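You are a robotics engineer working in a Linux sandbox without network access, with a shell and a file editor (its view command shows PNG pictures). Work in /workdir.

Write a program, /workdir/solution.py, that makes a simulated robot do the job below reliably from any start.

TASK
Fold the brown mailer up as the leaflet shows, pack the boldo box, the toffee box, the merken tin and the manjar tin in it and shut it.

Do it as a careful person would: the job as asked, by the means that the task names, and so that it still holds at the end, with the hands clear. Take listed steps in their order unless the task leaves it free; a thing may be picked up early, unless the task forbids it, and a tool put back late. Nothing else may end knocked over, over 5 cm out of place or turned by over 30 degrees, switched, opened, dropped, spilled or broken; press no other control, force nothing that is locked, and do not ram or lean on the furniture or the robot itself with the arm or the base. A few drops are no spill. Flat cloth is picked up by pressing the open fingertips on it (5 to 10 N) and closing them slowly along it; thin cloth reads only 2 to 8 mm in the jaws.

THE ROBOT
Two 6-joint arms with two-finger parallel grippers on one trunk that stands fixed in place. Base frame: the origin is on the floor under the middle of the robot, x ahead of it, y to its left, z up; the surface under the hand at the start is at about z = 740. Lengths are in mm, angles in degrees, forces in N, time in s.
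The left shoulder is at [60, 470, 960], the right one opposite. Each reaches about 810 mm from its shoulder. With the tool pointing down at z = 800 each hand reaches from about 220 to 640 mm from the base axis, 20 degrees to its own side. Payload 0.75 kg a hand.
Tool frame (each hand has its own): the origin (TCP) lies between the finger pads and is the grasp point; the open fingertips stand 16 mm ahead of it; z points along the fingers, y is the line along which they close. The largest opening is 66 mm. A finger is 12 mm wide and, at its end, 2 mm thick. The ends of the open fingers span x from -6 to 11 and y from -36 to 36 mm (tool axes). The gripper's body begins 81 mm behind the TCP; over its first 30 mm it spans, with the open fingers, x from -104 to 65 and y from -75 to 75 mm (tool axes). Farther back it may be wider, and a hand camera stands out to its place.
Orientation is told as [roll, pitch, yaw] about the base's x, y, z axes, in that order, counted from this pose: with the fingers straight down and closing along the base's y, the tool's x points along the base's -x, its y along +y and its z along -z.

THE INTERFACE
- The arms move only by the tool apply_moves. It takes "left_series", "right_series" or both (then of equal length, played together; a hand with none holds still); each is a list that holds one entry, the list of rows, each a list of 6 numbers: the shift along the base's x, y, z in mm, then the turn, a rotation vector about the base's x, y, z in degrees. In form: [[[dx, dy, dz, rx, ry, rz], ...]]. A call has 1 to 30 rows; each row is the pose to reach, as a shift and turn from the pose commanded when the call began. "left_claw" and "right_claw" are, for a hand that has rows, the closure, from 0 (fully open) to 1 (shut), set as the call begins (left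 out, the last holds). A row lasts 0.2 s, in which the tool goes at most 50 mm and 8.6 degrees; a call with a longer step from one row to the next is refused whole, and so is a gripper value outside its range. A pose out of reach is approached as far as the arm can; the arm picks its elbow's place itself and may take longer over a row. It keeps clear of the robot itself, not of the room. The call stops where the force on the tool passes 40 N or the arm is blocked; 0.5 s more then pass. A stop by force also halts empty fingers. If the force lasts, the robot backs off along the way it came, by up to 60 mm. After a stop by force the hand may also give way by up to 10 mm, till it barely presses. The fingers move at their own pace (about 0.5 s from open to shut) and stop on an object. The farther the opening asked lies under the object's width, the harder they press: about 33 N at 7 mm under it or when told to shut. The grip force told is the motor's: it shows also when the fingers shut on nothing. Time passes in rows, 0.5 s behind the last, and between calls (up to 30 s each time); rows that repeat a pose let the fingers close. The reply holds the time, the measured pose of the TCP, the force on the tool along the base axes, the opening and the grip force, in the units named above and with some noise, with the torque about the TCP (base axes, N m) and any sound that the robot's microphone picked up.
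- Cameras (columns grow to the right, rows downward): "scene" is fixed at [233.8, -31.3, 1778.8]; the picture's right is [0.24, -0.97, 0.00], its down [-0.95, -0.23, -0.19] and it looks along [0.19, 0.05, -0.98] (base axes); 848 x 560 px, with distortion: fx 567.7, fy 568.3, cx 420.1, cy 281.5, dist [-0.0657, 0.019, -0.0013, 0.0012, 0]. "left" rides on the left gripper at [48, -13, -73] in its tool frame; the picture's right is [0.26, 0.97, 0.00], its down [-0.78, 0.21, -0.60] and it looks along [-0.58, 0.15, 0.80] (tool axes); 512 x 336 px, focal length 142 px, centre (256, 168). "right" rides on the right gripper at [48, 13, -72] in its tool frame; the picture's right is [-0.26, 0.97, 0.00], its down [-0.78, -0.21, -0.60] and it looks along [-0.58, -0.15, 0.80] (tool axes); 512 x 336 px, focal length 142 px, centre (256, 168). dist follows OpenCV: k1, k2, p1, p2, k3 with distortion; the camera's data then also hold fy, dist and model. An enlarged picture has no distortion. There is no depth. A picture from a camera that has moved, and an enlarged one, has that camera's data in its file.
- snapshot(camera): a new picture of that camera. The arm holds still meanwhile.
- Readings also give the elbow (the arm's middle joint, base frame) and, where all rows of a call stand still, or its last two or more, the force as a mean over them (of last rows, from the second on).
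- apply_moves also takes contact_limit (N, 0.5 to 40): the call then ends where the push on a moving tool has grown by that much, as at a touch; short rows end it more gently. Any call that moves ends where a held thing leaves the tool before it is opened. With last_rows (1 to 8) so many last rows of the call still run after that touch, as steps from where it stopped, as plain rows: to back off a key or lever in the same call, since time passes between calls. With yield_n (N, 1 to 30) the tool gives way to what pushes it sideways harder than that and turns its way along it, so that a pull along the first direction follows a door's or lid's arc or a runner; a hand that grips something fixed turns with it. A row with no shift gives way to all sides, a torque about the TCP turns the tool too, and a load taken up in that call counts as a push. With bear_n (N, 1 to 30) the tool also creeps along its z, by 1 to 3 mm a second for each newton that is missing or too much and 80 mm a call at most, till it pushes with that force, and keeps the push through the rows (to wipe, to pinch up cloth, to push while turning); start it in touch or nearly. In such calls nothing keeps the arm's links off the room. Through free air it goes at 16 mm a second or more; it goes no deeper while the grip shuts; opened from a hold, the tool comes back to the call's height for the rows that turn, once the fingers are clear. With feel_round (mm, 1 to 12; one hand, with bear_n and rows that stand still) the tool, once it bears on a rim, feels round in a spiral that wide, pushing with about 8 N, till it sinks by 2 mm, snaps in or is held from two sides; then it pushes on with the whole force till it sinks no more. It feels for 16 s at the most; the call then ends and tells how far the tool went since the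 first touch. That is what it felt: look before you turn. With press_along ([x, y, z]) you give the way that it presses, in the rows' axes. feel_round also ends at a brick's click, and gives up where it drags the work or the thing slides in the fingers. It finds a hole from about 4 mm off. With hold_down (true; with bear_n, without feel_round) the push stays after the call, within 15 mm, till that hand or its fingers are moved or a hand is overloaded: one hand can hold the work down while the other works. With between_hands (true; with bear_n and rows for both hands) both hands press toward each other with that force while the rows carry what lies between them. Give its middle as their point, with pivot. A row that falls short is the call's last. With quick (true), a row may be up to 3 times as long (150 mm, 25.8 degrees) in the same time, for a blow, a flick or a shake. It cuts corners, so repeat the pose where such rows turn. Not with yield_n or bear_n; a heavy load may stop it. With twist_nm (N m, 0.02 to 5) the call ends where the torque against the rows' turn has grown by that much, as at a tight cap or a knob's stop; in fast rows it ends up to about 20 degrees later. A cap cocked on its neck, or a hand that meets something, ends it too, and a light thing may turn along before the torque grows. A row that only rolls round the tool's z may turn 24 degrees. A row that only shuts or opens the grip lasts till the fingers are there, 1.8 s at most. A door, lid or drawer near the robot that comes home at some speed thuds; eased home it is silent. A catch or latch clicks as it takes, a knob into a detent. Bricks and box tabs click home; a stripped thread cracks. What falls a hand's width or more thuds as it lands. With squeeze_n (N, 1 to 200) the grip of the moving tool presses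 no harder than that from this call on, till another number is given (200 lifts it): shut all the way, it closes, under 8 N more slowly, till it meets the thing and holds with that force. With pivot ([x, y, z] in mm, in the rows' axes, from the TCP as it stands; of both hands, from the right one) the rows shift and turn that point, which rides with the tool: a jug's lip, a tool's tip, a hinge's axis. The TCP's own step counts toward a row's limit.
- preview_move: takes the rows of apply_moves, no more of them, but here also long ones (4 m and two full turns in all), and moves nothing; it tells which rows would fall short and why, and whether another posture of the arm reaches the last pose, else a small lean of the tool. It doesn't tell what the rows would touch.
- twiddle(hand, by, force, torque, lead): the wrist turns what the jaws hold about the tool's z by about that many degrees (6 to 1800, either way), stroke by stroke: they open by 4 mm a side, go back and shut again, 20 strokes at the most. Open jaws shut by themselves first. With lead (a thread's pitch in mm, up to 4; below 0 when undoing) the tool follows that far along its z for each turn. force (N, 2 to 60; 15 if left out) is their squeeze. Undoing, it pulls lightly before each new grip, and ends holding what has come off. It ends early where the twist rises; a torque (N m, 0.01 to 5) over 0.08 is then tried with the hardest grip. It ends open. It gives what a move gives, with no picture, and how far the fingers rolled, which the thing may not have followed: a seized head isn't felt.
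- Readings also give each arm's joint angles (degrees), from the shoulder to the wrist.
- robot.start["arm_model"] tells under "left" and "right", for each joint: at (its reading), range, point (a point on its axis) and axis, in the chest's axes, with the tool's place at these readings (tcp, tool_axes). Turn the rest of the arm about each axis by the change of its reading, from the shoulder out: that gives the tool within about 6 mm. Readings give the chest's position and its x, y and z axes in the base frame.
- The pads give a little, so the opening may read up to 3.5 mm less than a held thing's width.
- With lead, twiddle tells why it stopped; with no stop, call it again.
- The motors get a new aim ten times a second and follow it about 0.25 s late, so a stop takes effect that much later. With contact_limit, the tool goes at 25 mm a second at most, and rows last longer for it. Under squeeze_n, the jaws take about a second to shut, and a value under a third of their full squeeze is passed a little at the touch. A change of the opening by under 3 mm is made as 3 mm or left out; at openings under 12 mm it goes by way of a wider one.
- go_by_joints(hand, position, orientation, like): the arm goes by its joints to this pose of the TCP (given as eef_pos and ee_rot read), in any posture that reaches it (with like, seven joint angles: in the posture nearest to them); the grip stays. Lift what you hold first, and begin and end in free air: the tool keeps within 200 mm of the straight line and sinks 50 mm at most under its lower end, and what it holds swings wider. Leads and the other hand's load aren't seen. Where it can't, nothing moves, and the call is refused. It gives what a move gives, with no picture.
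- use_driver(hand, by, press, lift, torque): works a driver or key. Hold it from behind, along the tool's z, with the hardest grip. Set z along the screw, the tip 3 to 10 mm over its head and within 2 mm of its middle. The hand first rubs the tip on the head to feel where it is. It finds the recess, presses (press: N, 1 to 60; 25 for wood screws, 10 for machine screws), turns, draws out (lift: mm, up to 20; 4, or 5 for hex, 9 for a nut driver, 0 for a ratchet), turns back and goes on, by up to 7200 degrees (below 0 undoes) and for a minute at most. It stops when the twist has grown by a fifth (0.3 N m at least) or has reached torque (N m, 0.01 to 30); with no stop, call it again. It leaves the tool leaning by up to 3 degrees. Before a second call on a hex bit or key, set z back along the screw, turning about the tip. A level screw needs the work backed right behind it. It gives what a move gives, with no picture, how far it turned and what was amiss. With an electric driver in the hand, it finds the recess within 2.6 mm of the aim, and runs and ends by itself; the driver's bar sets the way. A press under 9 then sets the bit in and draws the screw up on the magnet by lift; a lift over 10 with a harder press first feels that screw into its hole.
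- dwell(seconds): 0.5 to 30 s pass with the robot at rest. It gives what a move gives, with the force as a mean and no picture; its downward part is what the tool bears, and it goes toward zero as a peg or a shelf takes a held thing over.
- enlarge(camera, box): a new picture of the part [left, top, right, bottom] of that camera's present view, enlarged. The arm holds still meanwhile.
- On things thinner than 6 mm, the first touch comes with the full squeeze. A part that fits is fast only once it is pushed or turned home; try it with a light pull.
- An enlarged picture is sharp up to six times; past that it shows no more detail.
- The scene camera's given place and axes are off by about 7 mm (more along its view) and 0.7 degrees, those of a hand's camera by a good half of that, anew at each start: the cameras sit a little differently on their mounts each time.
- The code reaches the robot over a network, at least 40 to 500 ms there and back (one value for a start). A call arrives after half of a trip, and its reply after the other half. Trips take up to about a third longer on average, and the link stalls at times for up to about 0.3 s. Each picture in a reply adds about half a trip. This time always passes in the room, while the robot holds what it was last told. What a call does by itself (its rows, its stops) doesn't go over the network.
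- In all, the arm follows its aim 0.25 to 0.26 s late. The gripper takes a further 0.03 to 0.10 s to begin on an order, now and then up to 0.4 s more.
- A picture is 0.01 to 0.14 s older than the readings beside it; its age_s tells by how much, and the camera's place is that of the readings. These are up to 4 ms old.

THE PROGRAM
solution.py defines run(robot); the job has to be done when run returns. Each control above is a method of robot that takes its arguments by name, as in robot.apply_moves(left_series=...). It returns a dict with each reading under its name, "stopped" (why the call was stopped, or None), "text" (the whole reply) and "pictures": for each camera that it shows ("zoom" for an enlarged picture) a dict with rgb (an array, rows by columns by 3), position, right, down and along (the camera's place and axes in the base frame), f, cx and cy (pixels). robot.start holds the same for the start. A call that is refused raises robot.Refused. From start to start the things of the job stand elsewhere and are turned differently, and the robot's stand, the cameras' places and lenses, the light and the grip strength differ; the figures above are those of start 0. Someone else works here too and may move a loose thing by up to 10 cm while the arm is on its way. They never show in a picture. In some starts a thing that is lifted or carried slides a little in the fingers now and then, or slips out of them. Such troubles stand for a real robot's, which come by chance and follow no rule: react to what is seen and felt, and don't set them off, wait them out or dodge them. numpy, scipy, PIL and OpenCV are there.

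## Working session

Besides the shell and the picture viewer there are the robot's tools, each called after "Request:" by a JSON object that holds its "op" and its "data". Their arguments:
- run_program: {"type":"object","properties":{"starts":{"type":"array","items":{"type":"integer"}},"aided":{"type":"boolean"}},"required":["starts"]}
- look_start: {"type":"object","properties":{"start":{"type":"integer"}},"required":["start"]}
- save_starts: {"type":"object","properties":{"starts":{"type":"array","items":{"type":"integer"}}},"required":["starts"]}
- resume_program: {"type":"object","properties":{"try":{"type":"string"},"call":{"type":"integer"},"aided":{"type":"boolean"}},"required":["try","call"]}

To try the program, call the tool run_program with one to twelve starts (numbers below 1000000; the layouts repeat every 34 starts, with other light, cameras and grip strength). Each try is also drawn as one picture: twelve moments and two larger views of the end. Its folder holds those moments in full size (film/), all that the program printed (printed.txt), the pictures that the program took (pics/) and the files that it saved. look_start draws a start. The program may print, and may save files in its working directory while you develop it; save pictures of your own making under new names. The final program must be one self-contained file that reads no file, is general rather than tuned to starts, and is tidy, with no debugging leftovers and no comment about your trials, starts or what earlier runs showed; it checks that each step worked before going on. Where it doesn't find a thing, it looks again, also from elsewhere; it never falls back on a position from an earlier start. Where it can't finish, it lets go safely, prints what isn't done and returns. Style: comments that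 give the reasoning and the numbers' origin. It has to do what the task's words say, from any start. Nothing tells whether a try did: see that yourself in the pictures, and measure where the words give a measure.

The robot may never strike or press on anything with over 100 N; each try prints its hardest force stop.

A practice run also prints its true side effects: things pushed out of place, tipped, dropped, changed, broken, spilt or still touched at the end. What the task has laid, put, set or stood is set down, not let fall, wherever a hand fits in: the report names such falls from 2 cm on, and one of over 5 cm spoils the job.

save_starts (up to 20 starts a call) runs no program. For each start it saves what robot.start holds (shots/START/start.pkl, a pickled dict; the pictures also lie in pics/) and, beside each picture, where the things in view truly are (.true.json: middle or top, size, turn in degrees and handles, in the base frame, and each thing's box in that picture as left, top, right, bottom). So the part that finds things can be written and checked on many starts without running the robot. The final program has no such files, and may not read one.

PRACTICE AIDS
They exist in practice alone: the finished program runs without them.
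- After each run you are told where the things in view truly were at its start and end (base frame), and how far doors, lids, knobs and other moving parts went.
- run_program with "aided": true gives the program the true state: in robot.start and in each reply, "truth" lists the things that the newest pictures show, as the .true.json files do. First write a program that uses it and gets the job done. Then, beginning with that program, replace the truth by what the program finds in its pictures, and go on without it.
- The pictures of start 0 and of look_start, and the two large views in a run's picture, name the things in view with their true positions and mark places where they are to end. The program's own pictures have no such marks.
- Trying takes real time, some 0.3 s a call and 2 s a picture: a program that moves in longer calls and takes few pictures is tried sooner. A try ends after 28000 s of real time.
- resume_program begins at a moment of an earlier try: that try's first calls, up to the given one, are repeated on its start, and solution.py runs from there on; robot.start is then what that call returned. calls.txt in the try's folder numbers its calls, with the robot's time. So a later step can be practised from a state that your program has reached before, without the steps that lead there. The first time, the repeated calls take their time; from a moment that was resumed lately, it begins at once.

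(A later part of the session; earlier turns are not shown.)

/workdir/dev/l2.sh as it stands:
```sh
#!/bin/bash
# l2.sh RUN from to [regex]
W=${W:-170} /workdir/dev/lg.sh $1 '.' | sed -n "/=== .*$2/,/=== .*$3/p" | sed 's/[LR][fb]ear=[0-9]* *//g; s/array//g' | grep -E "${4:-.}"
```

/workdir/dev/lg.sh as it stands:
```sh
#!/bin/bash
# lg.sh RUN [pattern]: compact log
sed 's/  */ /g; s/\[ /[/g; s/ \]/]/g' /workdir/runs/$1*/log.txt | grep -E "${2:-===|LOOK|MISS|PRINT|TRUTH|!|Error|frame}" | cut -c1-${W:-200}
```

```bash
cd /workdir; for s in 0 5 20 23; do dev/lg.sh 091_start$s 'pick:1028|drag:1158' | head -1; dev/lg.sh 091_start$s '(pick:1028|drag:1158) r' | head -1; done; dev/lg.sh 091_start5 '^\[6(0[7-9]|1[0-9]|2[0-6])\]' | cut -c1-120;  for r in runs/09[01]*; do grep -A2 "left the tool" $r/log.txt | grep -v "^--" | sed 's/  */ /g' | cut -c1-110 | head -9; done
```

```text
[42] pick:1028 l [134.9 205. 68.4] e [-0.9 2.3 -9.6] F [-2 2 4] w66 
[66] pick:1028 r [364.7 -42.7 76.6] e [-1.4 -0.7 -9.4] F [2 1 5] w66 
[47] pick:1028 l [265.7 183.6 69.2] e [0. -0.7 -8.8] F [4 -2 4] w66 
[71] pick:1028 r [290.7 -303.9 77.5] e [-2. -0.5 -8.5] F [2 1 4] w66 
[49] pick:1028 l [238.7 127.3 68.4] e [-0.5 1.6 -9.6] F [3 -1 4] w66 
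[79] pick:1028 r [-12.7 -325.2 78.5] e [-1.6 -1.6 -7.5] F [2 1 5] w66 
[49] pick:1028 l [-23.7 370.9 69.9] e [-2.4 0.3 -8.1] F [2 0 5] w66 
[84] pick:1028 r [175.4 -206.4 76.6] e [-2.2 -0.2 -9.4] F [2 1 4] w66 
[607] release:1139 l [-17.1 95.9 40.9] e [2.9 -4. 5.9] F [2 -3 -8] w8 
[608] release:1140 l [-13.6 92.4 48.7] e [3.5 -3.5 7.8] F [-10 11 2] w30 
[609] release:1141 l [-10.1 87.9 156.3] e [3.5 -4.5 7.5] F [0 -1 -8] w30 
[616] LOOK true tilt 0 [394.6 -4.2] -0.1 f=89 b=89 Lfear=90 Lbear=90 Lout=90 Ltop=83 Lin=96 Rfear=89 Rbear=89 Rout=90 Rt
[616] LOOK seen [393.4 -4.6] 0.1 f=89 b=90 Lfear=96 Lbear=95 Lout=90 Ltop=79 Lin=98 Rfear=103 Rbear=108 Rout=91 Rtop=76 
[619] hold_wall:1131 l [-20.4 99.3 74.7] e [-0.4 -0.7 -0.3] F [3 -2 5] w30 
[620] hold_wall:1132 l [-19.9 100.6 35.5] e [0.1 0.6 0.5] F [2 -2 4] w30 
[621] hold_wall:1133 l [-19.8 100.4 35.2] e [0.2 0.4 0.2] F [-10 11 6] w8 
[622] hold_wall:1134 l [-19.6 100.6 35.] e [0.5 0.6 0.] F [2 -1 17] w8 
[625] latch:1425 r [-35. -90.9 78.4] e [-0. -2. 0.7] F [-8 -8 3] w34 
 ![479] stopped in row 3 (left hand): the held thing left the tool; the commanded pose is now the measured one
[481] latch:1428 l [-33.2 91.1 19.9] e [ 1.7 -1.7 5.8] F [ 2 -4 -8] w24 | tilt 1 [390.2 -2. ] -0.3 f=90 b=82 L
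[483] latch:1429 l [-32.5 96.6 22. ] e [ 2.5 -3.7 7.7] F [ 12 -13 -7] w8 | tilt 1 [390.7 -2.9] -0.5 f=90 b=82 
 ![512] stopped in row 4 (left hand): the held thing left the tool; the commanded pose is now the measured one
[514] latch:1435 l [-34.2 91.8 19.4] e [ 0.8 -1. 5.4] F [ 1 -2 -2] w24 | tilt 0 [390. -2.5] -0.9 f=88 b=85 Lfe
[516] latch:1436 l [-31.9 98. 25.5] e [ 3.1 -2.3 11.3] F [ 1 -1 -5] w9 | tilt 1 [391.5 -3.9] -1.6 f=87 b=84 Lf
 ![54] stopped in row 5 (left hand): the held thing left the tool; the commanded pose is now the measured one
[54] put_aside:1083 l [ 40.9 384.7 44.8] e [0. 0. 0.] F [2 0 0] w0 
PRINT toffee box: the move was stopped: stopped in row 5 (left hand): the held thing left the tool; the comman
[55] put_aside:1083 l [ 41.3 385.1 45.3] e [0.5 0.3 0.5] F [ 3 -1 -7] w66 
[56] put_aside:1083 l [ 47. 384.6 110.8] e [ 5.5 -1.1 5.5] F [ 0 -1 -8] w66 
 ![100] stopped in row 5 (right hand): the held thing left the tool; the commanded pose is now the measured on
[100] put_aside:1083 r [ 170.4 -333.5 53.7] e [0. 0. 0.] F [-1 -1 -1] w0 
PRINT merken tin: the move was stopped: stopped in row 5 (right hand): the held thing left the tool; the comma
[101] put_aside:1083 r [ 171.8 -333.3 54.5] e [1.5 0.1 0.8] F [ 5 2 -6] w66 
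 ![590] stopped in row 4 (right hand): the held thing left the tool; the commanded pose is now the measured on
[592] latch:1435 r [-34.5 -90.5 21.5] e [0.5 2.3 7.4] F [ 7 8 -7] w24 | tilt 0 [389.1 -1. ] -0.4 f=88 b=87 Lfe
[594] latch:1436 r [-33.2 -95.5 24. ] e [1.8 4.8 9.8] F [12 13 -6] w8 | tilt 0 [390. 0.5] 0.1 f=88 b=87 Lfear=
```

```bash
cd /workdir; W=250 dev/l2.sh 091_start20 'the tuck' end '.' | sed 's/ tilt 0//; s/[LR]out=[0-9]* [LR]top=[0-9]* [LR]in=[0-9]* *//g' | grep -v "LOOK seen\|MISS" | head -44; echo;  W=250 dev/l2.sh 091_start0 'shutting' end '.' | sed 's/ tilt 0//; s/[LR]out=[0-9]* [LR]top=[0-9]* [LR]in=[0-9]* *//g'; ls runs/091_start8/pics; cat runs/091_start8/calls.txt
```

```text
=== the tuck: call 774, t 0, real 1160
[777] hold_tuck:1459 l [60.5 114.2 196.7] e [-0.2 0.7 1.5] F [-13 10 -2] w36 
[778] hold_tuck:1460 l [60.3 35.4 183.3] e [0.5 0.4 -0.5] F [-19 15 -3] w36 
[779] hold_tuck:1461 l [61.2 35.4 183.4] e [1.4 0.4 -0.3] F [-19 15 -3] w36 
[780] hold_tuck:1461 l [59.3 34.9 183.] e [-0.5 -0.1 -0.8] F [23 -20 2] w36 
[781] hold_tuck:1461 l [59.1 34.9 184.1] e [-0.7 -0.1 0.3] F [0 0 -5] w36 
[782] hold_tuck:1462 l [61.2 35.2 184.6] e [1.4 0.2 0.8] F [-18 15 0] w2 
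[783] hold_tuck:1463 l [61.2 35.4 184.5] e [1.4 0.4 0.7] F [-8 7 7] w2 
[785] bend_tuck:1472 l [44.6 32.9 165.9] e [-0.4 -2.1 -0.8] F [-5 6 12] w2 | [411.8 -2.8] 0.2 f=90 b=89 lid=2 tuck=101 Lwing=85 Rwing=84
[788] bend_tuck:1474 l [-31.4 38.1 143.6] e [3.1 3.1 5.] F [0 -2 5] w2 | [404.2 2.2] 1.5 f=90 b=91 lid=38 tuck=57 Lwing=87 Rwing=86
[791] bend_tuck:1476 l [-7.9 34.7 160.6] e [-0.1 -0.3 -0.7] F [-2 1 1] w2 | [406.7 -1.5] 0.8 f=90 b=91 lid=25 tuck=52 Lwing=85 Rwing=84
[792] release:1139 l [-6.5 34.7 161.4] e [1.3 -0.3 0.1] F [0 -1 -2] w2 
[793] release:1140 l [-5.3 33. 163.3] e [1.2 -1.7 1.9] F [-4 10 4] w36 
[794] release:1141 l [-55.5 178.5 174.1] e [1.3 -0.4 -0.2] F [3 -8 -8] w36 
[799] LOOK true [406.8 -1.4] 0.8 f=89 b=91 lid=21 tuck=53 Lwing=85 Rwing=84
 USING TRUTH
=== shutting the lid: call 799, t 0, real 1204
[802] shut:1506 r [15.3 6.5 182.9] e [-0.4 -1.5 -0.6] F [-15 -14 -3] w52 
[803] shut:1507 r [15.7 9.4 182.7] e [-0.1 1.4 -0.9] F [-16 -15 -4] w52 
[804] shut:1507 r [17.1 8.4 182.4] e [1.3 0.5 -1.2] F [19 20 1] w52 
[805] shut:1507 r [16.3 8.3 184.3] e [0.5 0.3 0.8] F [18 19 0] w52 
[807] shut:1508 r [-17.2 4.5 136.2] e [10.3 -3.4 10.1] F [12 10 5] w52 | [406.6 -1.4] 1.0 f=90 b=91 lid=32 tuck=83 Lwing=86 Rwing=84
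[809] shut:1511 l [81.1 29.4 48.6] e [0.2 -0.6 0.6] F [-15 10 4] w0 
[810] shut:1512 l [80.7 30.1 46.1] e [-0.2 0.1 -1.9] F [14 -8 -2] w0 
[811] shut:1512 l [81.4 29.6 49.6] e [0.5 -0.4 1.6] F [3 -3 -7] w0 
[812] shut:1512 l [81.2 31.2 47.5] e [0.3 1.2 -0.5] F [18 -12 -6] w0 
[814] shut:1513 l [67.6 29.4 48.1] e [-1.3 -0.6 0.1] F [10 -6 -6] w0 | [406.5 -1.7] 0.9 f=90 b=91 lid=35 tuck=79 Lwing=87 Rwing=86
[816] shut:1516 r [-16. 4.8 115.4] e [5.5 -3.1 3.8] F [-12 -10 5] w51 l [64.8 28.8 48.7] e [-4. -1.3 0.7] F [-5 5 4] w0 | [407.2 -1.6] 1.0 f=90 b=91 lid=43 tuck=92 Lwing=88 Rout=90 Rto
[818] shut:1516 r [-5.2 5.4 103.1] e [8.1 -2.5 3.2] F [-3 -1 7] w52 l [65.7 28.1 49.] e [-3.2 -1.9 1.] F [-10 9 2] w0 | [408.3 -1.8] 1.7 f=90 b=91 lid=45 tuck=120 Lwing=88 Rout=90 Rtop
[820] shut:1516 r [-10.8 3.2 89.8] e [8.9 -4.6 3.8] F [8 13 0] w52 l [65.2 26.8 49.5] e [-3.7 -3.2 1.5] F [4 -2 3] w0 | [408.1 -2.2] 1.9 f=90 b=91 lid=53 tuck=121 Lwing=88 Rout=89 Rtop
[822] shut:1516 r [-15.2 1.6 80.2] e [11.6 -6.3 4.] F [7 12 -2] w52 l [63.7 27.7 46.1] e [-5.2 -2.4 -1.9] F [4 1 3] w0 | [407.1 -2.9] 2.7 f=90 b=91 lid=60 tuck=122 Lwing=88 Rout=90 Rto
[824] shut:1517 r [-20.8 0.5 80.2] e [11.8 -7.3 4.6] F [-8 -12 9] w66 l [69.2 29.8 47.7] e [0.3 -0.2 -0.3] F [4 -2 -8] w0 | [405.9 -2.9] 3.5 f=90 b=91 lid=61 tuck=103 Lwing=88 Rout=90 
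[826] shut:1518 l [89.1 130.9 159.1] e [0.2 0.9 1.1] F [18 -10 -3] w0 | [405.8 -2.8] 3.4 f=90 b=91 lid=61 tuck=103 Lwing=88 Rwing=88
[829] shut:1520 r [-20.1 1.2 87.7] e [23.1 -6.5 20.] F [-3 -8 27] w66 | [405.7 -2.8] 3.5 f=87 b=91 lid=61 tuck=100 Lwing=88 Rwing=88
[832] shut:1522 r [-42.1 -112.1 178.6] e [1. -0. 0.9] F [12 10 -2] w66 | [394.4 -2.5] 5.6 f=91 b=91 lid=54 tuck=58 Lwing=88 Rwing=88
[838] LOOK true [394.4 -2.5] 5.6 f=91 b=91 lid=54 tuck=58 Lwing=88 Rwing=88
[841] shift:1176 r [-55.6 -67.8 72.7] e [-0.4 -2.3 1.7] F [2 2 6] w24 
[842] shift:1177 r [-57.1 -58.6 30.9] e [-1.4 1.3 -0.5] F [-10 -11 7] w23 
[843] shift:1178 r [-54.9 -58.4 30.4] e [0.7 1.6 -1.] F [9 12 -8] w0 
[844] shift:1179 r [-48.8 -53.9 30.7] e [0.2 -0.3 -0.7] F [-8 -10 3] w0 
[845] release:1139 r [-49.1 -53.2 31.] e [-0.2 0.3 -0.4] F [-8 -9 2] w0 
[846] release:1140 r [-48.3 -52.1 32.1] e [0.7 1.2 1.2] F [-10 -12 2] w24 
[847] release:1141 r [-46.5 -64. 120.8] e [1. 0.9 -0.4] F [0 0 -8] w24 
[852] LOOK true [430.5 17.4] 14.4 f=91 b=91 lid=53 tuck=70 Lwing=88 Rwing=88

=== shutting the lid: call 776, t 0, real 1158
[779] shut:1506 r [6.1 6.1 178.1] e [0.3 -1.9 -0.1] F [-12 -14 -2] w52 
[780] shut:1507 r [9. 8.2 179.1] e [3.3 0.2 1.] F [-4 -4 1] w52 
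[781] shut:1507 r [4.1 7.2 176.2] e [-1.6 -0.8 -2.] F [17 18 -1] w52 
[782] shut:1507 r [6.4 9.8 179.4] e [0.6 1.8 1.3] F [9 9 -5] w52 
[784] shut:1508 r [-29.3 6.9 122.3] e [0.7 -1.1 -0.1] F [3 4 6] w52 | [414.3 -3.2] 1.0 f=90 b=91 lid=46 tuck=71 Lwing=88 Rwing=88
[786] shut:1511 l [77.6 28.9 47.2] e [-3.3 -1.1 -0.8] F [-16 12 3] w0 
[787] shut:1512 l [83.3 30.7 47.9] e [2.4 0.8 -0.1] F [-19 12 4] w0 
[788] shut:1512 l [81.4 30.2 46.8] e [0.5 0.2 -1.2] F [18 -11 -7] w0 
[789] shut:1512 l [80.9 29.5 47.6] e [-0. -0.5 -0.4] F [22 -14 -7] w0 
[791] shut:1513 l [68.5 30.2 48.2] e [-0.4 0.2 0.2] F [20 -14 -7] w0 | [414.3 -3.3] 1.1 f=90 b=91 lid=46 tuck=72 Lwing=88 Rwing=88
[793] shut:1516 r [-22.7 6.6 111.] e [1.4 -1.4 2.] F [-13 -11 4] w52 l [65.3 30. 47.5] e [-3.6 -0. -0.5] F [6 -2 1] w0 | [415.4 -3.4] 1.1 f=90 b=91 lid=50 tuck=79 Lwing=88 Rout=90 Rtop
[795] shut:1516 r [-12.5 6.7 98.3] e [3.2 -1.2 0.7] F [-11 -8 4] w52 l [67. 30.3 48.3] e [-1.9 0.3 0.3] F [-9 8 1] w0 | [417.5 -1.5] 2.9 f=90 b=91 lid=54 tuck=108 Lwing=88 Rout=89 Rtop
[797] shut:1516 r [-17.8 3.7 83.3] e [3.7 -4.2 -0.3] F [8 14 -2] w52 l [67.6 32. 45.7] e [-1.3 2. -2.3] F [0 3 0] w0 | [419.4 -2.3] 5.2 f=90 b=91 lid=66 tuck=105 Lwing=88 Rout=90 Rtop=
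[799] shut:1516 r [-22.3 1.8 72.8] e [6. -6.1 -0.8] F [7 13 -4] w52 l [66. 32.5 45.8] e [-3. 2.4 -2.2] F [-12 11 4] w0 | [418.7 -2.1] 6.8 f=90 b=91 lid=73 tuck=103 Lwing=88 Rout=89 Rto
[801] shut:1517 r [-29.7 3.1 74.] e [4.7 -4.8 -0.3] F [-7 -11 3] w66 l [69.4 31.3 48.9] e [0.4 1.3 0.9] F [3 -2 -8] w0 | [410.5 -0.1] 9.2 f=90 b=91 lid=72 tuck=102 Lwing=88 Rout=90 Rto
[803] shut:1518 l [90. 131.3 157.9] e [1. 1.3 -0.1] F [20 -8 -3] w0 | [410.3 0.] 9.1 f=90 b=91 lid=72 tuck=102 Lwing=89 Rwing=88
[806] shut:1520 r [-40.2 3. 65.3] e [4.4 -4.9 -0.7] F [-4 -6 15] w66 | [403. -0.7] 8.5 f=89 b=91 lid=91 tuck=88 Lwing=89 Rwing=89
[809] shut:1522 r [-47.8 -112.2 177.1] e [-3.2 -0.2 1.] F [13 10 -1] w66 | [403.1 -0.7] 8.4 f=89 b=91 lid=91 tuck=88 Lwing=89 Rwing=89
[815] LOOK true [403. -0.7] 8.5 f=89 b=91 lid=91 tuck=88 Lwing=89 Rwing=89
[815] LOOK seen [402.3 0.1] 8.5 f=91 b=92 lid=89 tuck=88 Lwing=85 Rwing=85 (share 0.99, 1.6 s)
 MISS [-0.7 0.8] -0.0 Lfear-4 Lbear-4 Lwing-4 Rfear-5 Rbear-5 Rwing-4
=== end: call 815, t 0, real 1220
000_left.json
000_left.png
000_right.json
000_right.png
000_scene.json
000_scene.png
003_scene.json
003_scene.png
006_scene.json
006_scene.png
009_scene.json
009_scene.png
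1 1.7 s go_by_joints
2 4.0 s go_by_joints
3 4.1 s snapshot
4 6.0 s go_by_joints
5 7.5 s go_by_joints
6 7.6 s snapshot
7 9.8 s go_by_joints
8 11.7 s go_by_joints
9 11.8 s snapshot
10 13.5 s apply_moves
```

```bash
cd /workdir; ls; wc -l src/*.py; cat src/p1_base.py
```

```text
dev
pics
runs
shots
solution.py
src
src_old
start0
tmp
  359 src/p1_base.py
  164 src/p2_model.py
  258 src/p3_vision.py
   69 src/p4_eyes.py
  731 src/p5_job.py
 1581 total
import re

import cv2
import numpy as np
from scipy.ndimage import map_coordinates
from scipy.spatial.transform import Rotation

X, Y, Z = np.eye(3)
DOWN = np.diag([-1.0, 1, -1])       # tool axes with the fingers straight down, closing along y
TIP = np.array([2.5, 0, 16.0])      # midway between the fingertips, in tool axes
TABLE = 740.0
OPEN = 66.0
HANDS = ('left', 'right')
SIDE = {'left': 1, 'right': -1}
HAND = {1: 'left', -1: 'right'}


class Failed(Exception):
    """A step could not be done; the text says which."""


def vec(*a):
    return np.array(a, float)


def unit(v):
    return v / np.linalg.norm(v)


def rot(axis, deg=1.0):
    """Rotation matrix of the rotation vector axis * deg (degrees)."""
    x, y, z = np.radians(np.asarray(axis, float) * deg)
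    a = (x * x + y * y + z * z) ** 0.5 + 1e-12
    k = np.array([[0, -z, y], [z, 0, -x], [-y, x, 0]]) / a
    return np.eye(3) + np.sin(a) * k + (1 - np.cos(a)) * k @ k


def rvec(R):
    return np.degrees(Rotation.from_matrix(R).as_rotvec())


def cross(a, b):
    return a[..., [1, 2, 0]] * b[..., [2, 0, 1]] - a[..., [2, 0, 1]] * b[..., [1, 2, 0]]


def refine(misses, x, prior, spread, tolerances):
    """Gauss-Newton steps on misses (in units of their noise), with x held near its prior. Each step
    discounts the misses beyond its tolerance. Returns x and its remaining spread."""
    for tolerance in tolerances:
        r = misses(x)
        J = np.column_stack([(misses(x + 0.01 * step) - r) / 0.01 for step in np.diag(spread)])
        weight = 1 / (1 + (r / tolerance) ** 2)
        inverse = np.linalg.inv(J.T @ (weight[:, None] * J) + np.eye(len(x)))
        x = x - spread * (inverse @ (J.T @ (weight * r) + (x - prior) / spread))
    return x, spread * np.sqrt(np.diag(inverse))


def tool(azimuth, tilt, spin=0.0):
    """Tool axes with the fingers tilted from straight down toward the azimuth, then spun about
    themselves. With no spin the jaws close sideways, at +-90 in the plane of the tilt."""
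    return rot(Z, azimuth) @ rot(Y, -tilt) @ DOWN @ rot(Z, spin)


def given_pose(picture):
    """A camera's place and its axes (right, down, along) as the robot tells them."""
    axes = np.column_stack([picture['right'], picture['down'], picture['along']])
    return np.array(picture['position'], float), Rotation.from_matrix(axes).as_matrix()


# ---------------------------------------------------------------- the arms

class Arm:
    """One arm: where its tool truly is for given readings, and what to command to get there."""

    JOINTS = [0, 1, 3, 4, 5, 6]     # the third of the seven listed joints is a dummy
    # Corrections to the readings, with their expected size: joint zeros (deg), give under
    # gravity (deg per N m), the hand camera's seat (mm, deg) and the arm's foot (mm, deg).
    PRIOR = np.r_[np.zeros(6), 0, 0.25, 0.2, 0, 0, np.zeros(12)]
    SPREAD = np.r_[1, 1, 1, 3, 3, 3, 0.1, 0.2, 0.3, 0.3, 0.3, 3, 3, 3, 0.4, 0.4, 0.4, 10, 10, 10, 0.6, 0.6, 0.6]
    GIVE = vec(0.7, 0.16, 0.14, 0.85, 0.35, 2.0)     # of the joints' servos, degrees per N m

    def __init__(self, hand, start):
        model = start['arm_model'][hand]
        chest = np.array(start['chest position'], float)
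        self.hand = hand
        self.zero = np.array(model['at'])[self.JOINTS]
        self.range = np.array(model['range'])[self.JOINTS]
        self.points = np.array(model['point'])[self.JOINTS] + chest
        self.axes = np.array([unit(a) for a in np.array(model['axis'])[self.JOINTS]])
        self.tcp = np.array(model['tcp']) + chest
        self.tcp_axes = Rotation.from_matrix(np.array(model['tool_axes']).T).as_matrix()
        self.wrist = self.tcp_axes.T @ (self.tcp - self.points[4]) + TIP     # from the wrist to the tip
        self.fix = self.PRIOR.copy()
        self.offset = (-8 * Z, np.eye(3))       # the robot itself allows for about so much sag
        self.parked = self.solve(self.chain, vec(350, 320 * SIDE[hand], 910), DOWN, self.zero)
        self.read(start)
        self.restart()

    def chain(self, q):
        """Tip, tool axes, Jacobian (per degree) and gravity torques at joint angles q."""
        R, t, A, P = np.eye(3), np.zeros(3), np.zeros((6, 3)), np.zeros((6, 3))
        for i in range(6):
            A[i], P[i] = R @ self.axes[i], R @ self.points[i] + t
            r = rot(self.axes[i], q[i] - self.zero[i])
            t, R = t + R @ (self.points[i] - r @ self.points[i]), R @ r
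        tcp, R = R @ self.tcp + t, R @ self.tcp_axes
        tip = tcp + R @ TIP
        # Link masses (kg) and their middles, estimated for an arm of this size.
        mass = vec(0, 0.8, 0.35, 0.4, 0.15, 0.65)
        middle = np.array([P[0], 0.3 * P[1] + 0.7 * P[2], (P[2] + P[3]) / 2, (P[3] + P[4]) / 2,
                           P[4] + 45 * R[:, 2], tcp + R @ vec(-15, 0, -105)])
        lever = np.cumsum((mass[:, None] * middle)[::-1], 0)[::-1] - np.cumsum(mass[::-1])[::-1, None] * P
        gravity = 9.81e-3 * (A * cross(lever, -Z)).sum(1)
        return tip, R, np.vstack([np.radians(cross(A, tip - P)).T, A.T]), gravity

    def true(self, q, fix=None):
        """Like chain, for where the tool truly is when the joints read q."""
        fix = self.fix if fix is None else fix
        gravity = self.chain(q)[3]
        tip, R, J, _ = self.chain(q + fix[:6] + np.r_[0, fix[6:11]] * gravity)
        foot, turn = self.points[1], rot(fix[20:23])
        return foot + turn @ (tip - foot) + fix[17:20], turn @ R, J, gravity

    @staticmethod
    def solve(model, tip, R, q):
        """Joint angles near q at which the model reaches the pose, or None."""
        for _ in range(25):
            p, Q, J, _ = model(q)
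            miss = np.r_[tip - p, rvec(R @ Q.T)]
            if np.abs(miss).max() < 0.02:
                return q
            step = np.linalg.solve(J.T @ J + 1e-5 * np.eye(6), J.T @ miss)
            q = q + step * min(1, 25 / np.abs(step).max())
        return None

    def reach(self, tip, R, q, margin):
        """Joint readings for a true pose, or None if it lies within so many degrees of a joint's stop."""
        q = self.solve(self.true, tip, R, q)
        inside = q is not None and (q > self.range[:, 0] + margin).all() and (q < self.range[:, 1] - margin).all()
        return q if inside else None

    def posture(self, tip, R, flipped):
        """Joint readings for a true pose, with the wrist bent its usual way or the other; or None."""
        wrist = tip - R @ self.wrist
        q = self.solve(self.chain, wrist + DOWN @ self.wrist, DOWN, self.zero)
        for roll, spin in ((0, 0), (70, 0), (-70, 0), (0, 120), (140, -120), (-140, 120)):
            found = None if q is None else self.solve(self.true, tip, R, np.r_[q[:3], roll, 50, spin])
            if found is not None:
                if (found[4] < 0) != flipped:
                    found = found * (1, 1, 1, 1, -1, 1) + (0, 0, 0, 180, 0, 180)
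                return self.reach(tip, R, (found + 180) % 360 - 180, 4)
        return None

    def read(self, reply):
        R = Rotation.from_euler('xyz', reply[self.hand + '_ee_rot'], degrees=True).as_matrix() @ DOWN
        self.reading = (np.array(reply[self.hand + '_eef_pos']) + R @ TIP, R)
        joints = np.array(reply[self.hand + '_joint angles'])[self.JOINTS]
        q = self.solve(self.chain, *self.reading, joints)
        self.q = joints if q is None else q
        self.tip, self.R = self.true(self.q)[:2]
        self.force = np.array(reply[self.hand + '_contact_force'])
        self.width = reply[self.hand + '_gripper_width']

    def restart(self):
        """Take the present pose as the commanded one, as the robot does after a stop."""
        self.command = self.reading
        self.aim, self.push = (self.tip, self.R), np.zeros(3)
        self.aim_q, self.strain, self.drag = self.q.copy(), np.zeros(6), np.zeros(6)

    def strain_for(self, q, push):
        """How far the soft joints must be commanded beyond q for the tip to push with that force."""
        return self.GIVE * (np.degrees(self.chain(q)[2][:3].T) @ push / 1000)

    def command_for(self, q, strain, drag):
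        """The pose to command so that the joints come to rest at q. Each joint stops short by its
        friction on the side it comes from (drag, -1 to 1) and sags under gravity. The numbers
        (degrees, and degrees per N m) were fitted to readings of free moves."""
        gravity = self.chain(q)[3]
        friction = vec(0.09, 0.28 + 0.07 * abs(gravity[1]), 0.45, 0.22, 0.2, 0.18)
        tip, R = self.chain(q + strain + friction * drag - vec(0, 0.15, 0.07, 0.4, 0.25, 0) * gravity)[:2]
        return tip + self.offset[0], self.offset[1] @ R

    def learn(self):
        """In free air, what is left between aim and pose is an offset of the command."""
        tip, R = self.chain(self.aim_q)[:2]
        self.offset = (self.offset[0] + tip - self.reading[0], R @ self.reading[1].T @ self.offset[1])
        self.aim_q = self.q.copy()

    def seat(self, picture):
        """The hand camera's nominal place and axes, from the tip and in tool axes."""
        tip, R = self.reading
        place, axes = given_pose(picture)
        return R.T @ (place - tip), R.T @ axes

    def camera(self, q, seat, fix=None):
        """The hand camera's true place and axes."""
        fix = self.fix if fix is None else fix
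        tip, R = self.true(q, fix)[:2]
        return tip + R @ (seat[0] + fix[11:14]), R @ rot(fix[14:17]) @ seat[1]

    def calibrate(self, sights):
        """Fit the corrections to (joints, seat, measured camera pose); returns the misses in mm."""
        def misses(fix):
            poses = [(self.camera(q, seat, fix), seen) for q, seat, seen in sights]
            return np.array([np.r_[p - seen[0], 3 * rvec(R @ seen[1].T)] for (p, R), seen in poses])

        # A picture places the camera to about 0.4 mm; one degree counts as 3 mm.
        self.correct(refine(lambda f: misses(f).ravel() / 0.4, self.fix, self.PRIOR, self.SPREAD, (30, 4, 2.5, 2.5))[0])
        return np.linalg.norm(misses(self.fix), axis=1)

    def correct(self, fix):
        self.fix = fix
        self.tip, self.R = self.true(self.q)[:2]
        self.aim = self.true(self.aim_q)[:2]


class Rig:
    """Moves the fingertips along paths given in true coordinates."""

    def __init__(self, robot):
        self.robot = robot
        self.arm = {h: Arm(h, robot.start) for h in HANDS}
        self.clicks = 0

    def take(self, reply):
        if 'left_eef_pos' in reply:
            for arm in self.arm.values():
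                arm.read(reply)
        self.clicks += sum(line.count('click') for line in reply['text'].split('\n') if line.startswith('heard'))
        return reply

    def plan(self, ways, speed):
        """Rows for each hand. A way point is (tip, axes) or (tip, axes, force to push with);
        None keeps the tip or the axes as they are."""
        last = {h: (a.aim, a.push, a.aim_q, a.strain, a.drag) for h, a in self.arm.items() if h in ways}
        rows = {h: [] for h in ways}
        for i in range(max(len(w) for w in ways.values())):
            legs = {}
            for h, way in ways.items():
                (p0, R0), f0 = last[h][:2]
                p1, R1, f1 = (*way[min(i, len(way) - 1)], np.zeros(3))[:3]
                legs[h] = (np.zeros(3) if p1 is None else p1 - p0, np.zeros(3) if R1 is None else rvec(R1 @ R0.T), f1 - f0)
            # A row lasts 0.2 s; 6.5 degrees leave room under the limit of 8.6 for friction's share.
            count = max(max(np.linalg.norm(leg, axis=1) / (0.2 * speed, 6.5, 5)) for leg in legs.values())
            count = max(1, int(np.ceil(count - 1e-6)))
            for h, (shift, turn, rise) in legs.items():
                for _ in range(count):
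                    (p, R), push, q0, strain0, drag = last[h]
                    pose, push = (p + shift / count, rot(turn, 1 / count) @ R), push + rise / count
                    q = self.arm[h].reach(*pose, q0, 1)
                    if q is None:
                        raise Failed(f'the {h} hand cannot reach {np.round(pose[0])}')
                    strain = self.arm[h].strain_for(q, push)
                    last[h] = (pose, push, q, strain, np.clip(drag + (q + strain - q0 - strain0) / 0.04, -1, 1))
                    rows[h].append(last[h])
        return rows

    def move(self, ways, speed=100, jaws=None, hold=0, free=False, carrying=False, **options):
        """Play way points of one or both hands, and then hold rows more. jaws is the opening in mm for
        the first hand, or a dict; free says that the move ends touching nothing, so that its miss can
        be learned from."""
        rows = self.plan(ways, speed)
        steps = {h: [(row, self.arm[h].command_for(*row[2:])) for row in r + r[-1:] * hold] for h, r in rows.items()}
        jaws = {} if jaws is None else jaws if isinstance(jaws, dict) else {next(iter(ways)): jaws}
        options |= {h + '_claw': float(np.clip(1 - width / OPEN, 0, 1)) for h, width in jaws.items()}
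        for _ in range(40):
            steps = self.within_limits(steps)
            for h, step in steps.items():
                tip, R = self.arm[h].command
                options[h + '_series'] = [[np.r_[p - Q @ TIP - tip + R @ TIP, rvec(Q @ R.T)].tolist() for _, (p, Q) in step[:30]]]
            reply = self.take(self.robot.apply_moves(**options))
            stop = reply['stopped']
            if stop and (carrying or 'left the tool' not in stop):
                for arm in self.arm.values():
                    arm.restart()
                raise Failed(f'the move was stopped: {stop}')
            # Card that gives way between the fingers is told as a lost load; the move then goes on.
            row = re.search(r'in row (\d+)', reply['text']) if stop else None
            done = max(1, int(row[1]) - 1) if row else 30
            for h, step in steps.items():
                arm = self.arm[h]
                (arm.aim, arm.push, arm.aim_q, arm.strain, arm.drag), arm.command = step[:done][-1]
                if f'{h} hand out of reach' in reply['text']:
                    arm.command, free = arm.reading, False
            steps = {h: step[done:] for h, step in steps.items()}
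            rest = len(next(iter(steps.values())))
            if stop:        # a stop takes the push off both hands
                for h, arm in self.arm.items():
                    same = ((arm.aim, arm.push, arm.aim_q, arm.strain, arm.drag), arm.command)
                    steps[h], arm.command = steps.get(h) or [same] * max(rest, 1), arm.reading
            elif not rest:
                break
        for h in ways if free else ():
            self.arm[h].learn()

    def within_limits(self, steps):
        """Split the rows that the corrections have made longer than 50 mm or 8.6 degrees."""
        out = {h: [] for h in steps}
        last = {h: self.arm[h].command for h in steps}
        for both in zip(*steps.values()):
            legs = {h: (p - last[h][0], rvec(R @ last[h][1].T)) for h, (_, (p, R)) in zip(steps, both)}
            parts = 1 + int(max(max(np.linalg.norm(d) / 46, np.linalg.norm(w) / 8.4) for d, w in legs.values()))
            for h, (row, command) in zip(steps, both):
                out[h] += [(row, (last[h][0] + legs[h][0] * k / parts, rot(legs[h][1], k / parts) @ last[h][1]))
                           for k in range(1, parts + 1)]
                last[h] = command
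        return out

    def swing(self, hand, q, halvings=3):
        """Go by the joints to the angles q, through free air; a way that is refused as too wide is halved."""
        arm = self.arm[hand]
        if np.abs(q - arm.aim_q).max() < 3:
            return
        tip, R = arm.command_for(q, 0, 0)
        angles = Rotation.from_matrix(R @ DOWN).as_euler('xyz', degrees=True)
        try:
            reply = self.take(self.robot.go_by_joints(hand=hand, position=(tip - R @ TIP).tolist(),
                                                      orientation=angles.tolist(), like=np.insert(q, 2, 0).tolist()))
        except self.robot.Refused:
            if not halvings:
                raise Failed(f'the {hand} arm finds no way to {np.round(tip)}')
            half = (arm.aim_q + q) / 2
            half[4] = np.copysign(max(abs(half[4]), 12), half[4])       # a straight wrist has no clear posture
            self.swing(hand, half, halvings - 1)
            return self.swing(hand, q, halvings - 1)
        arm.restart()
        if reply['stopped']:
            raise Failed(f'the {hand} arm was stopped on its way')
        arm.command, arm.aim, arm.aim_q = (tip, R), arm.true(q)[:2], q

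    def park(self, hand):
        """Take the hand up and aside, out of the other's way and of the scene camera's view."""
        arm = self.arm[hand]
        self.swing(hand, np.r_[arm.parked[:3], arm.aim_q[3:]])

    def travel(self, hand, tip, R, flipped=False):
        """Bring the hand to a pose in free air. The wrist is turned round at the parking place."""
        arm = self.arm[hand]
        q = arm.posture(tip, R, flipped)
        if q is None:
            raise Failed(f'the {hand} hand cannot reach {np.round(tip)}')
        if np.abs(q - arm.aim_q)[3:].max() > 45:
            self.park(hand)
            self.swing(hand, np.r_[arm.parked[:3], q[3:]])
        self.swing(hand, q)

    def settle(self, hand, within=0.8):
        """Repeat the last aim in free air till the tip is that close to it."""
        for _ in range(3):
            if np.linalg.norm(self.arm[hand].tip - self.arm[hand].aim[0]) > within:
                self.move({hand: [(None, None)]}, free=True)

    def approach(self, hand, way, jaws, flipped=False):
        """Come to the end of a way through free air, by the joints to its beginning."""
        self.travel(hand, *way[0][:2], flipped)
        self.move({hand: way}, 150, jaws, free=True, squeeze_n=200)

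    def wait(self, seconds):
        self.take(self.robot.dwell(seconds=seconds))
```

```bash
cd /workdir; cat src/p2_model.py src/p4_eyes.py
```

```text
# ---------------------------------------------------------------- the mailer

# Flat blank, measured in enlarged pictures: u runs from the floor's middle toward the lid, v to the
# left, w up from the card's middle plane. A panel: its parent, a point and the direction of its
# crease (a positive turn folds it up), and its outline; the left half is given, the right mirrored.
CARD = 2.8
FRONT, LID, TUCK, TUCK_END = 56.5, 115.4, 225.0, 276.5          # creases along u
WING, EAR, OUTER, TOP, INNER, INNER_END = 91.8, 99.8, 103.4, 162.3, 169.0, 224.5    # along v
FRONT_END = 114.0
ACROSS = {
    'floor': (None, None, None, [(FRONT, OUTER), (-FRONT, OUTER)]),
    'front': ('floor', (-FRONT, 0), Y, [(-FRONT, EAR), (-FRONT_END, EAR), (-FRONT_END, 11), (-106, 7), (-104, 0)]),
    'back': ('floor', (FRONT, 0), -Y, [(LID, EAR), (FRONT, EAR)]),
    'lid': ('back', (LID, 0), -Y, [(TUCK, WING), (LID, WING)]),
    'tuck': ('lid', (TUCK, 0), -Y, [(TUCK_END, 66), (274.9, 74), (270.3, 80.8), (263.5, 85.4), (255.5, 87), (TUCK, 87)]),
}
SIDEWAYS = {
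    'front ear': ('front', (0, EAR), X, [(-59.5, EAR), (-59.5, 146.5), (-64, 151), (-97, 151), (-111, 127), (-112.5, EAR)]),
    'back ear': ('back', (0, EAR), X, [(112.5, EAR), (111, 127), (97, 151), (64, 151), (59.5, 146.5), (59.5, EAR)]),
    'outer': ('floor', (0, OUTER), X, [(57.5, OUTER), (57.5, TOP), (-57.5, TOP), (-57.5, OUTER)]),
    'top': ('outer', (0, TOP), X, [(53.5, TOP), (53.5, INNER), (-53.5, INNER), (-53.5, TOP)]),
    'inner': ('top', (0, INNER), X, [(53.2, INNER), (50, INNER_END), (-50, INNER_END), (-53.2, INNER)]),
    'wing': ('lid', (0, WING), X, [(218, WING), (200, 141), (164, 141), (141, 127), (129.5, 116.5), (122, 107), (116.5, WING)]),
}


def all_panels():
    panels = {}
    for name, (parent, point, axis, half) in ACROSS.items():
        panels[name] = (parent, point, axis, np.array(half + [(u, -v) for u, v in half[::-1] if v]))
    for hand, s in SIDE.items():
        for name, (parent, point, axis, outline) in SIDEWAYS.items():
            parent = parent if parent in ACROSS else f'{hand} {parent}'
            panels[f'{hand} {name}'] = (parent, (0, s * point[1]), s * axis, np.array(outline[::s]) * (1, s))
    return panels


def rim(step=5):
    """Points along the panels' outlines: their panels' numbers, and for each its (u, v) with those
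    1 mm inward and 1 mm along."""
    numbers, points = [], []
    for number, (_, _, _, outline) in enumerate(PANELS.values()):
        for a, b in zip(outline, np.roll(outline, -1, 0)):
            count, (du, dv) = int(np.linalg.norm(b - a) / step), unit(b - a)
            numbers += [number] * count
            points += [a + (b - a) * (k + 0.5) / count + [(0, 0), (-dv, du), (du, dv)] for k in range(count)]
    return np.array(numbers), np.array(points)


def panel_map():
    """The panels' numbers on a 1 mm grid of (u + 300, v + 300); -1 is no card."""
    grid = np.full((600, 600), -1, np.int16)
    for number, (_, _, _, outline) in enumerate(PANELS.values()):
        cv2.fillPoly(grid, [np.int32(16 * (outline[:, ::-1] + 300))], number, shift=4)
    return grid


PANELS = all_panels()
RIM_PANEL, RIM = rim()
PANEL_MAP = panel_map()
CORNER_SPLITS = np.cumsum([len(panel[3]) for panel in PANELS.values()])[:-1]


class Mailer:
    """Where the mailer lies and how far each crease is folded."""

    def __init__(self, origin, yaw, folds=None):
        self.origin, self.yaw = np.array(origin, float), yaw       # the table under the floor's middle
        self.folds = {name: 0.0 for name in PANELS if name != 'floor'} | (folds or {})
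        self.frames = {}

    def but(self, folds):
        return Mailer(self.origin, self.yaw, self.folds | folds)

    def moved(self, x, y, turn):
        return Mailer(self.origin + (x, y, 0), self.yaw + turn, self.folds)

    def at(self, u, v, z=0.0):
        """A point given in the mailer's own axes, z above the table."""
        return self.origin + rot(Z, self.yaw) @ vec(u, v, z)

    def along(self, u, v, z=0.0):
        return rot(Z, self.yaw) @ vec(u, v, z)

    def own(self, point):
        return rot(Z, -self.yaw) @ (point - self.origin)

    def frame(self, name):
        """Turn and shift that take a panel's flat (u, v, w) to the base frame."""
        if name not in self.frames:
            parent, point, axis, _ = PANELS[name]
            if parent is None:
                self.frames[name] = rot(Z, self.yaw), self.origin + CARD / 2 * Z
            else:
                R, t = self.frame(parent)
                turn, point = rot(axis, self.folds[name]), vec(*point, 0)
                self.frames[name] = R @ turn, t + R @ (point - turn @ point)
        return self.frames[name]

    def on(self, name, u, v, w=0.0):
        R, t = self.frame(name)
        return R @ vec(u, v, w) + t

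    def corners(self):
        return np.vstack([panel[3] @ self.frame(name)[0].T[:2] + self.frame(name)[1] for name, panel in PANELS.items()])

    def outline(self, eye):
        """For each rim point, on the face that is turned to the eye: itself, and the points 1 mm
        inward and 1 mm along the rim."""
        R, t = (np.array(a)[RIM_PANEL] for a in zip(*map(self.frame, PANELS)))
        face = np.sign(((eye - t) * R[:, :, 2]).sum(1))
        return RIM @ R[:, :, :2].transpose(0, 2, 1) + (t + CARD / 2 * face[:, None] * R[:, :, 2])[:, None]

    def first_hit(self, eye, points):
        """How far in front of each point the card is first met from the eye (below 0: behind it),
        and the normal of the panel that is met."""
        length = np.linalg.norm(points - eye, axis=1)
        ahead, normals = np.full(len(points), -1e3), np.zeros_like(points)
        for number, name in enumerate(PANELS):
            R, t = self.frame(name)
            start, rays = (eye - t) @ R, (points - eye) @ R
            share = (np.copysign(CARD / 2, start[2]) - start[2]) / (rays[:, 2] + 1e-9)
            cell = np.clip(start[:2] + share[:, None] * rays[:, :2] + 300.5, 0, 599).astype(int)
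            hit = (PANEL_MAP[cell[:, 0], cell[:, 1]] == number) & (share > 0) & ((1 - share) * length > ahead)
            ahead[hit], normals[hit] = ((1 - share) * length)[hit], R[:, 2] * np.sign(start[2])
        return ahead, normals

    def shows(self, eye):
        """Which rim points show as an edge: those that are not hidden or seen edge-on, and beyond
        which no card goes on in about the same plane."""
        points, inward, _ = self.outline(eye).transpose(1, 0, 2)
        ahead, normals = self.first_hit(eye, points + 2 * (inward - points))
        beyond, others = self.first_hit(eye, points - 4.5 * (inward - points))
        flush = (np.abs(beyond) < 8) & ((normals * others).sum(1) > 0.85)
        slant = (normals * (eye - points)).sum(1) / np.linalg.norm(eye - points, axis=1)
        return (np.abs(ahead) < 1) & (beyond < 12) & ~flush & (slant > 0.12)


# ---------------------------------------------------------------- the goods

# Length, width and height; the tins are round.
GOODS = {'toffee box': (66, 40, 22), 'boldo box': (70, 42, 30), 'manjar tin': (50, 50, 30), 'merken tin': (42, 42, 30)}


class Good:
    """A box or tin: its middle, the way its length points, and which of its three sizes
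    now are its length, width and height (it may have tumbled)."""

    def __init__(self, name, centre, yaw, order=(0, 1, 2)):
        self.name, self.centre, self.yaw, self.order = name, np.array(centre, float), yaw, order
        self.length, self.width, self.height = (GOODS[name][k] for k in order)
        self.round = 'tin' in name and order[2] == 2

    def shape(self):
        """Points that span it, from its middle and in its own axes."""
        if 'tin' in self.name:
            points = [(np.cos(a), np.sin(a), z) for a in np.radians(np.arange(0, 360, 15)) for z in (-1, 1)]
        else:
            points = [(x, y, z) for x in (-1, 1) for y in (-1, 1) for z in (-1, 1)]
        return (np.array(points) * GOODS[self.name] / 2)[:, self.order]

    def points(self):
        return self.centre + self.shape() @ rot(Z, self.yaw).T


class Eyes:
    """The three cameras, and what is learned about them on the flat blank."""

    def __init__(self, rig):
        self.rig = rig
        pictures = rig.robot.start['pictures']
        self.lens = {camera: dict(picture, rgb=np.zeros_like(picture['rgb'])) for camera, picture in pictures.items()}
        self.seat = {hand: rig.arm[hand].seat(pictures[hand]) for hand in HANDS}
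        self.scene = given_pose(pictures['scene'])
        self.card = {}

    def pose(self, camera):
        if camera == 'scene':
            return self.scene
        return self.rig.arm[camera].camera(self.rig.arm[camera].q, self.seat[camera])

    def view(self, camera, points=None):
        """A new picture, enlarged on the points if there are any."""
        if points is not None:
            whole = View(self.lens[camera], self.pose(camera))
            pixels, size = whole.pixels(points), vec(*whole.rgb.shape[1::-1])
            box = np.r_[(pixels.min(0) - 12).clip(0, size), (pixels.max(0) + 12).clip(0, size)].astype(int)
            if min(box[2:] - box[:2]) > 30:
                return View(self.rig.take(self.rig.robot.enlarge(camera=camera, box=box.tolist()))['pictures']['zoom'], self.pose(camera))
        return View(self.rig.take(self.rig.robot.snapshot(camera=camera))['pictures'][camera], self.pose(camera))

    def calibrate(self, hand, blank, poses):
        """Show the blank to the hand's camera from those of the poses that are in reach, and fit the
        arm's corrections. The pictures are read twice, the second time with the first fit's help."""
        arm, seat, shots = self.rig.arm[hand], self.seat[hand], []
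        for tip, R, flipped in poses:
            if arm.posture(tip, R, flipped) is not None:
                self.rig.travel(hand, tip, R, flipped)
                shots.append((self.view(hand), arm.q))
        self.rig.park(hand)
        for doubt in (2 if hand in self.card else 8, 2):
            sights = []
            for view, q in shots:
                view.pose = arm.camera(q, seat)
                pose, count = place_camera(view, blank, doubt)
                sights += [(q, seat, pose)] * (count > 90)
            if len(sights) < max(2, len(shots) / 2):
                raise Failed(f'the {hand} camera does not see the blank where it should lie')
            arm.calibrate(sights)
        self.card[hand] = np.median([view.card for view, _ in shots], 0)

    def place_scene(self, blank):
        """Correct the scene camera's pose on the blank."""
        view = self.view('scene', blank.outline(self.scene[0])[:, 0])
        pose, count = place_camera(view, blank, 2)
        if count > 90:
            self.scene = pose

    def measure(self, cameras, before, expected):
        """The mailer as the cameras see it now. Where it has moved, the enlarged pictures may have
        cut it off, so new ones are taken."""
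        for _ in range(4):
            around = np.vstack([before.corners(), before.but(expected).corners()])
            found, share = read_mailer([self.view(camera, around) for camera in cameras], before, expected)
            if share > 0.7 and np.linalg.norm(found.origin - before.origin) < 20:
                return found
            before = found
        raise Failed('the mailer is not seen clearly')

    def good(self, camera, name, floor=0.0):
        found, miss = find_good(self.view(camera), name, self.card[camera], floor)
        return found if miss < 3.5 else None
```

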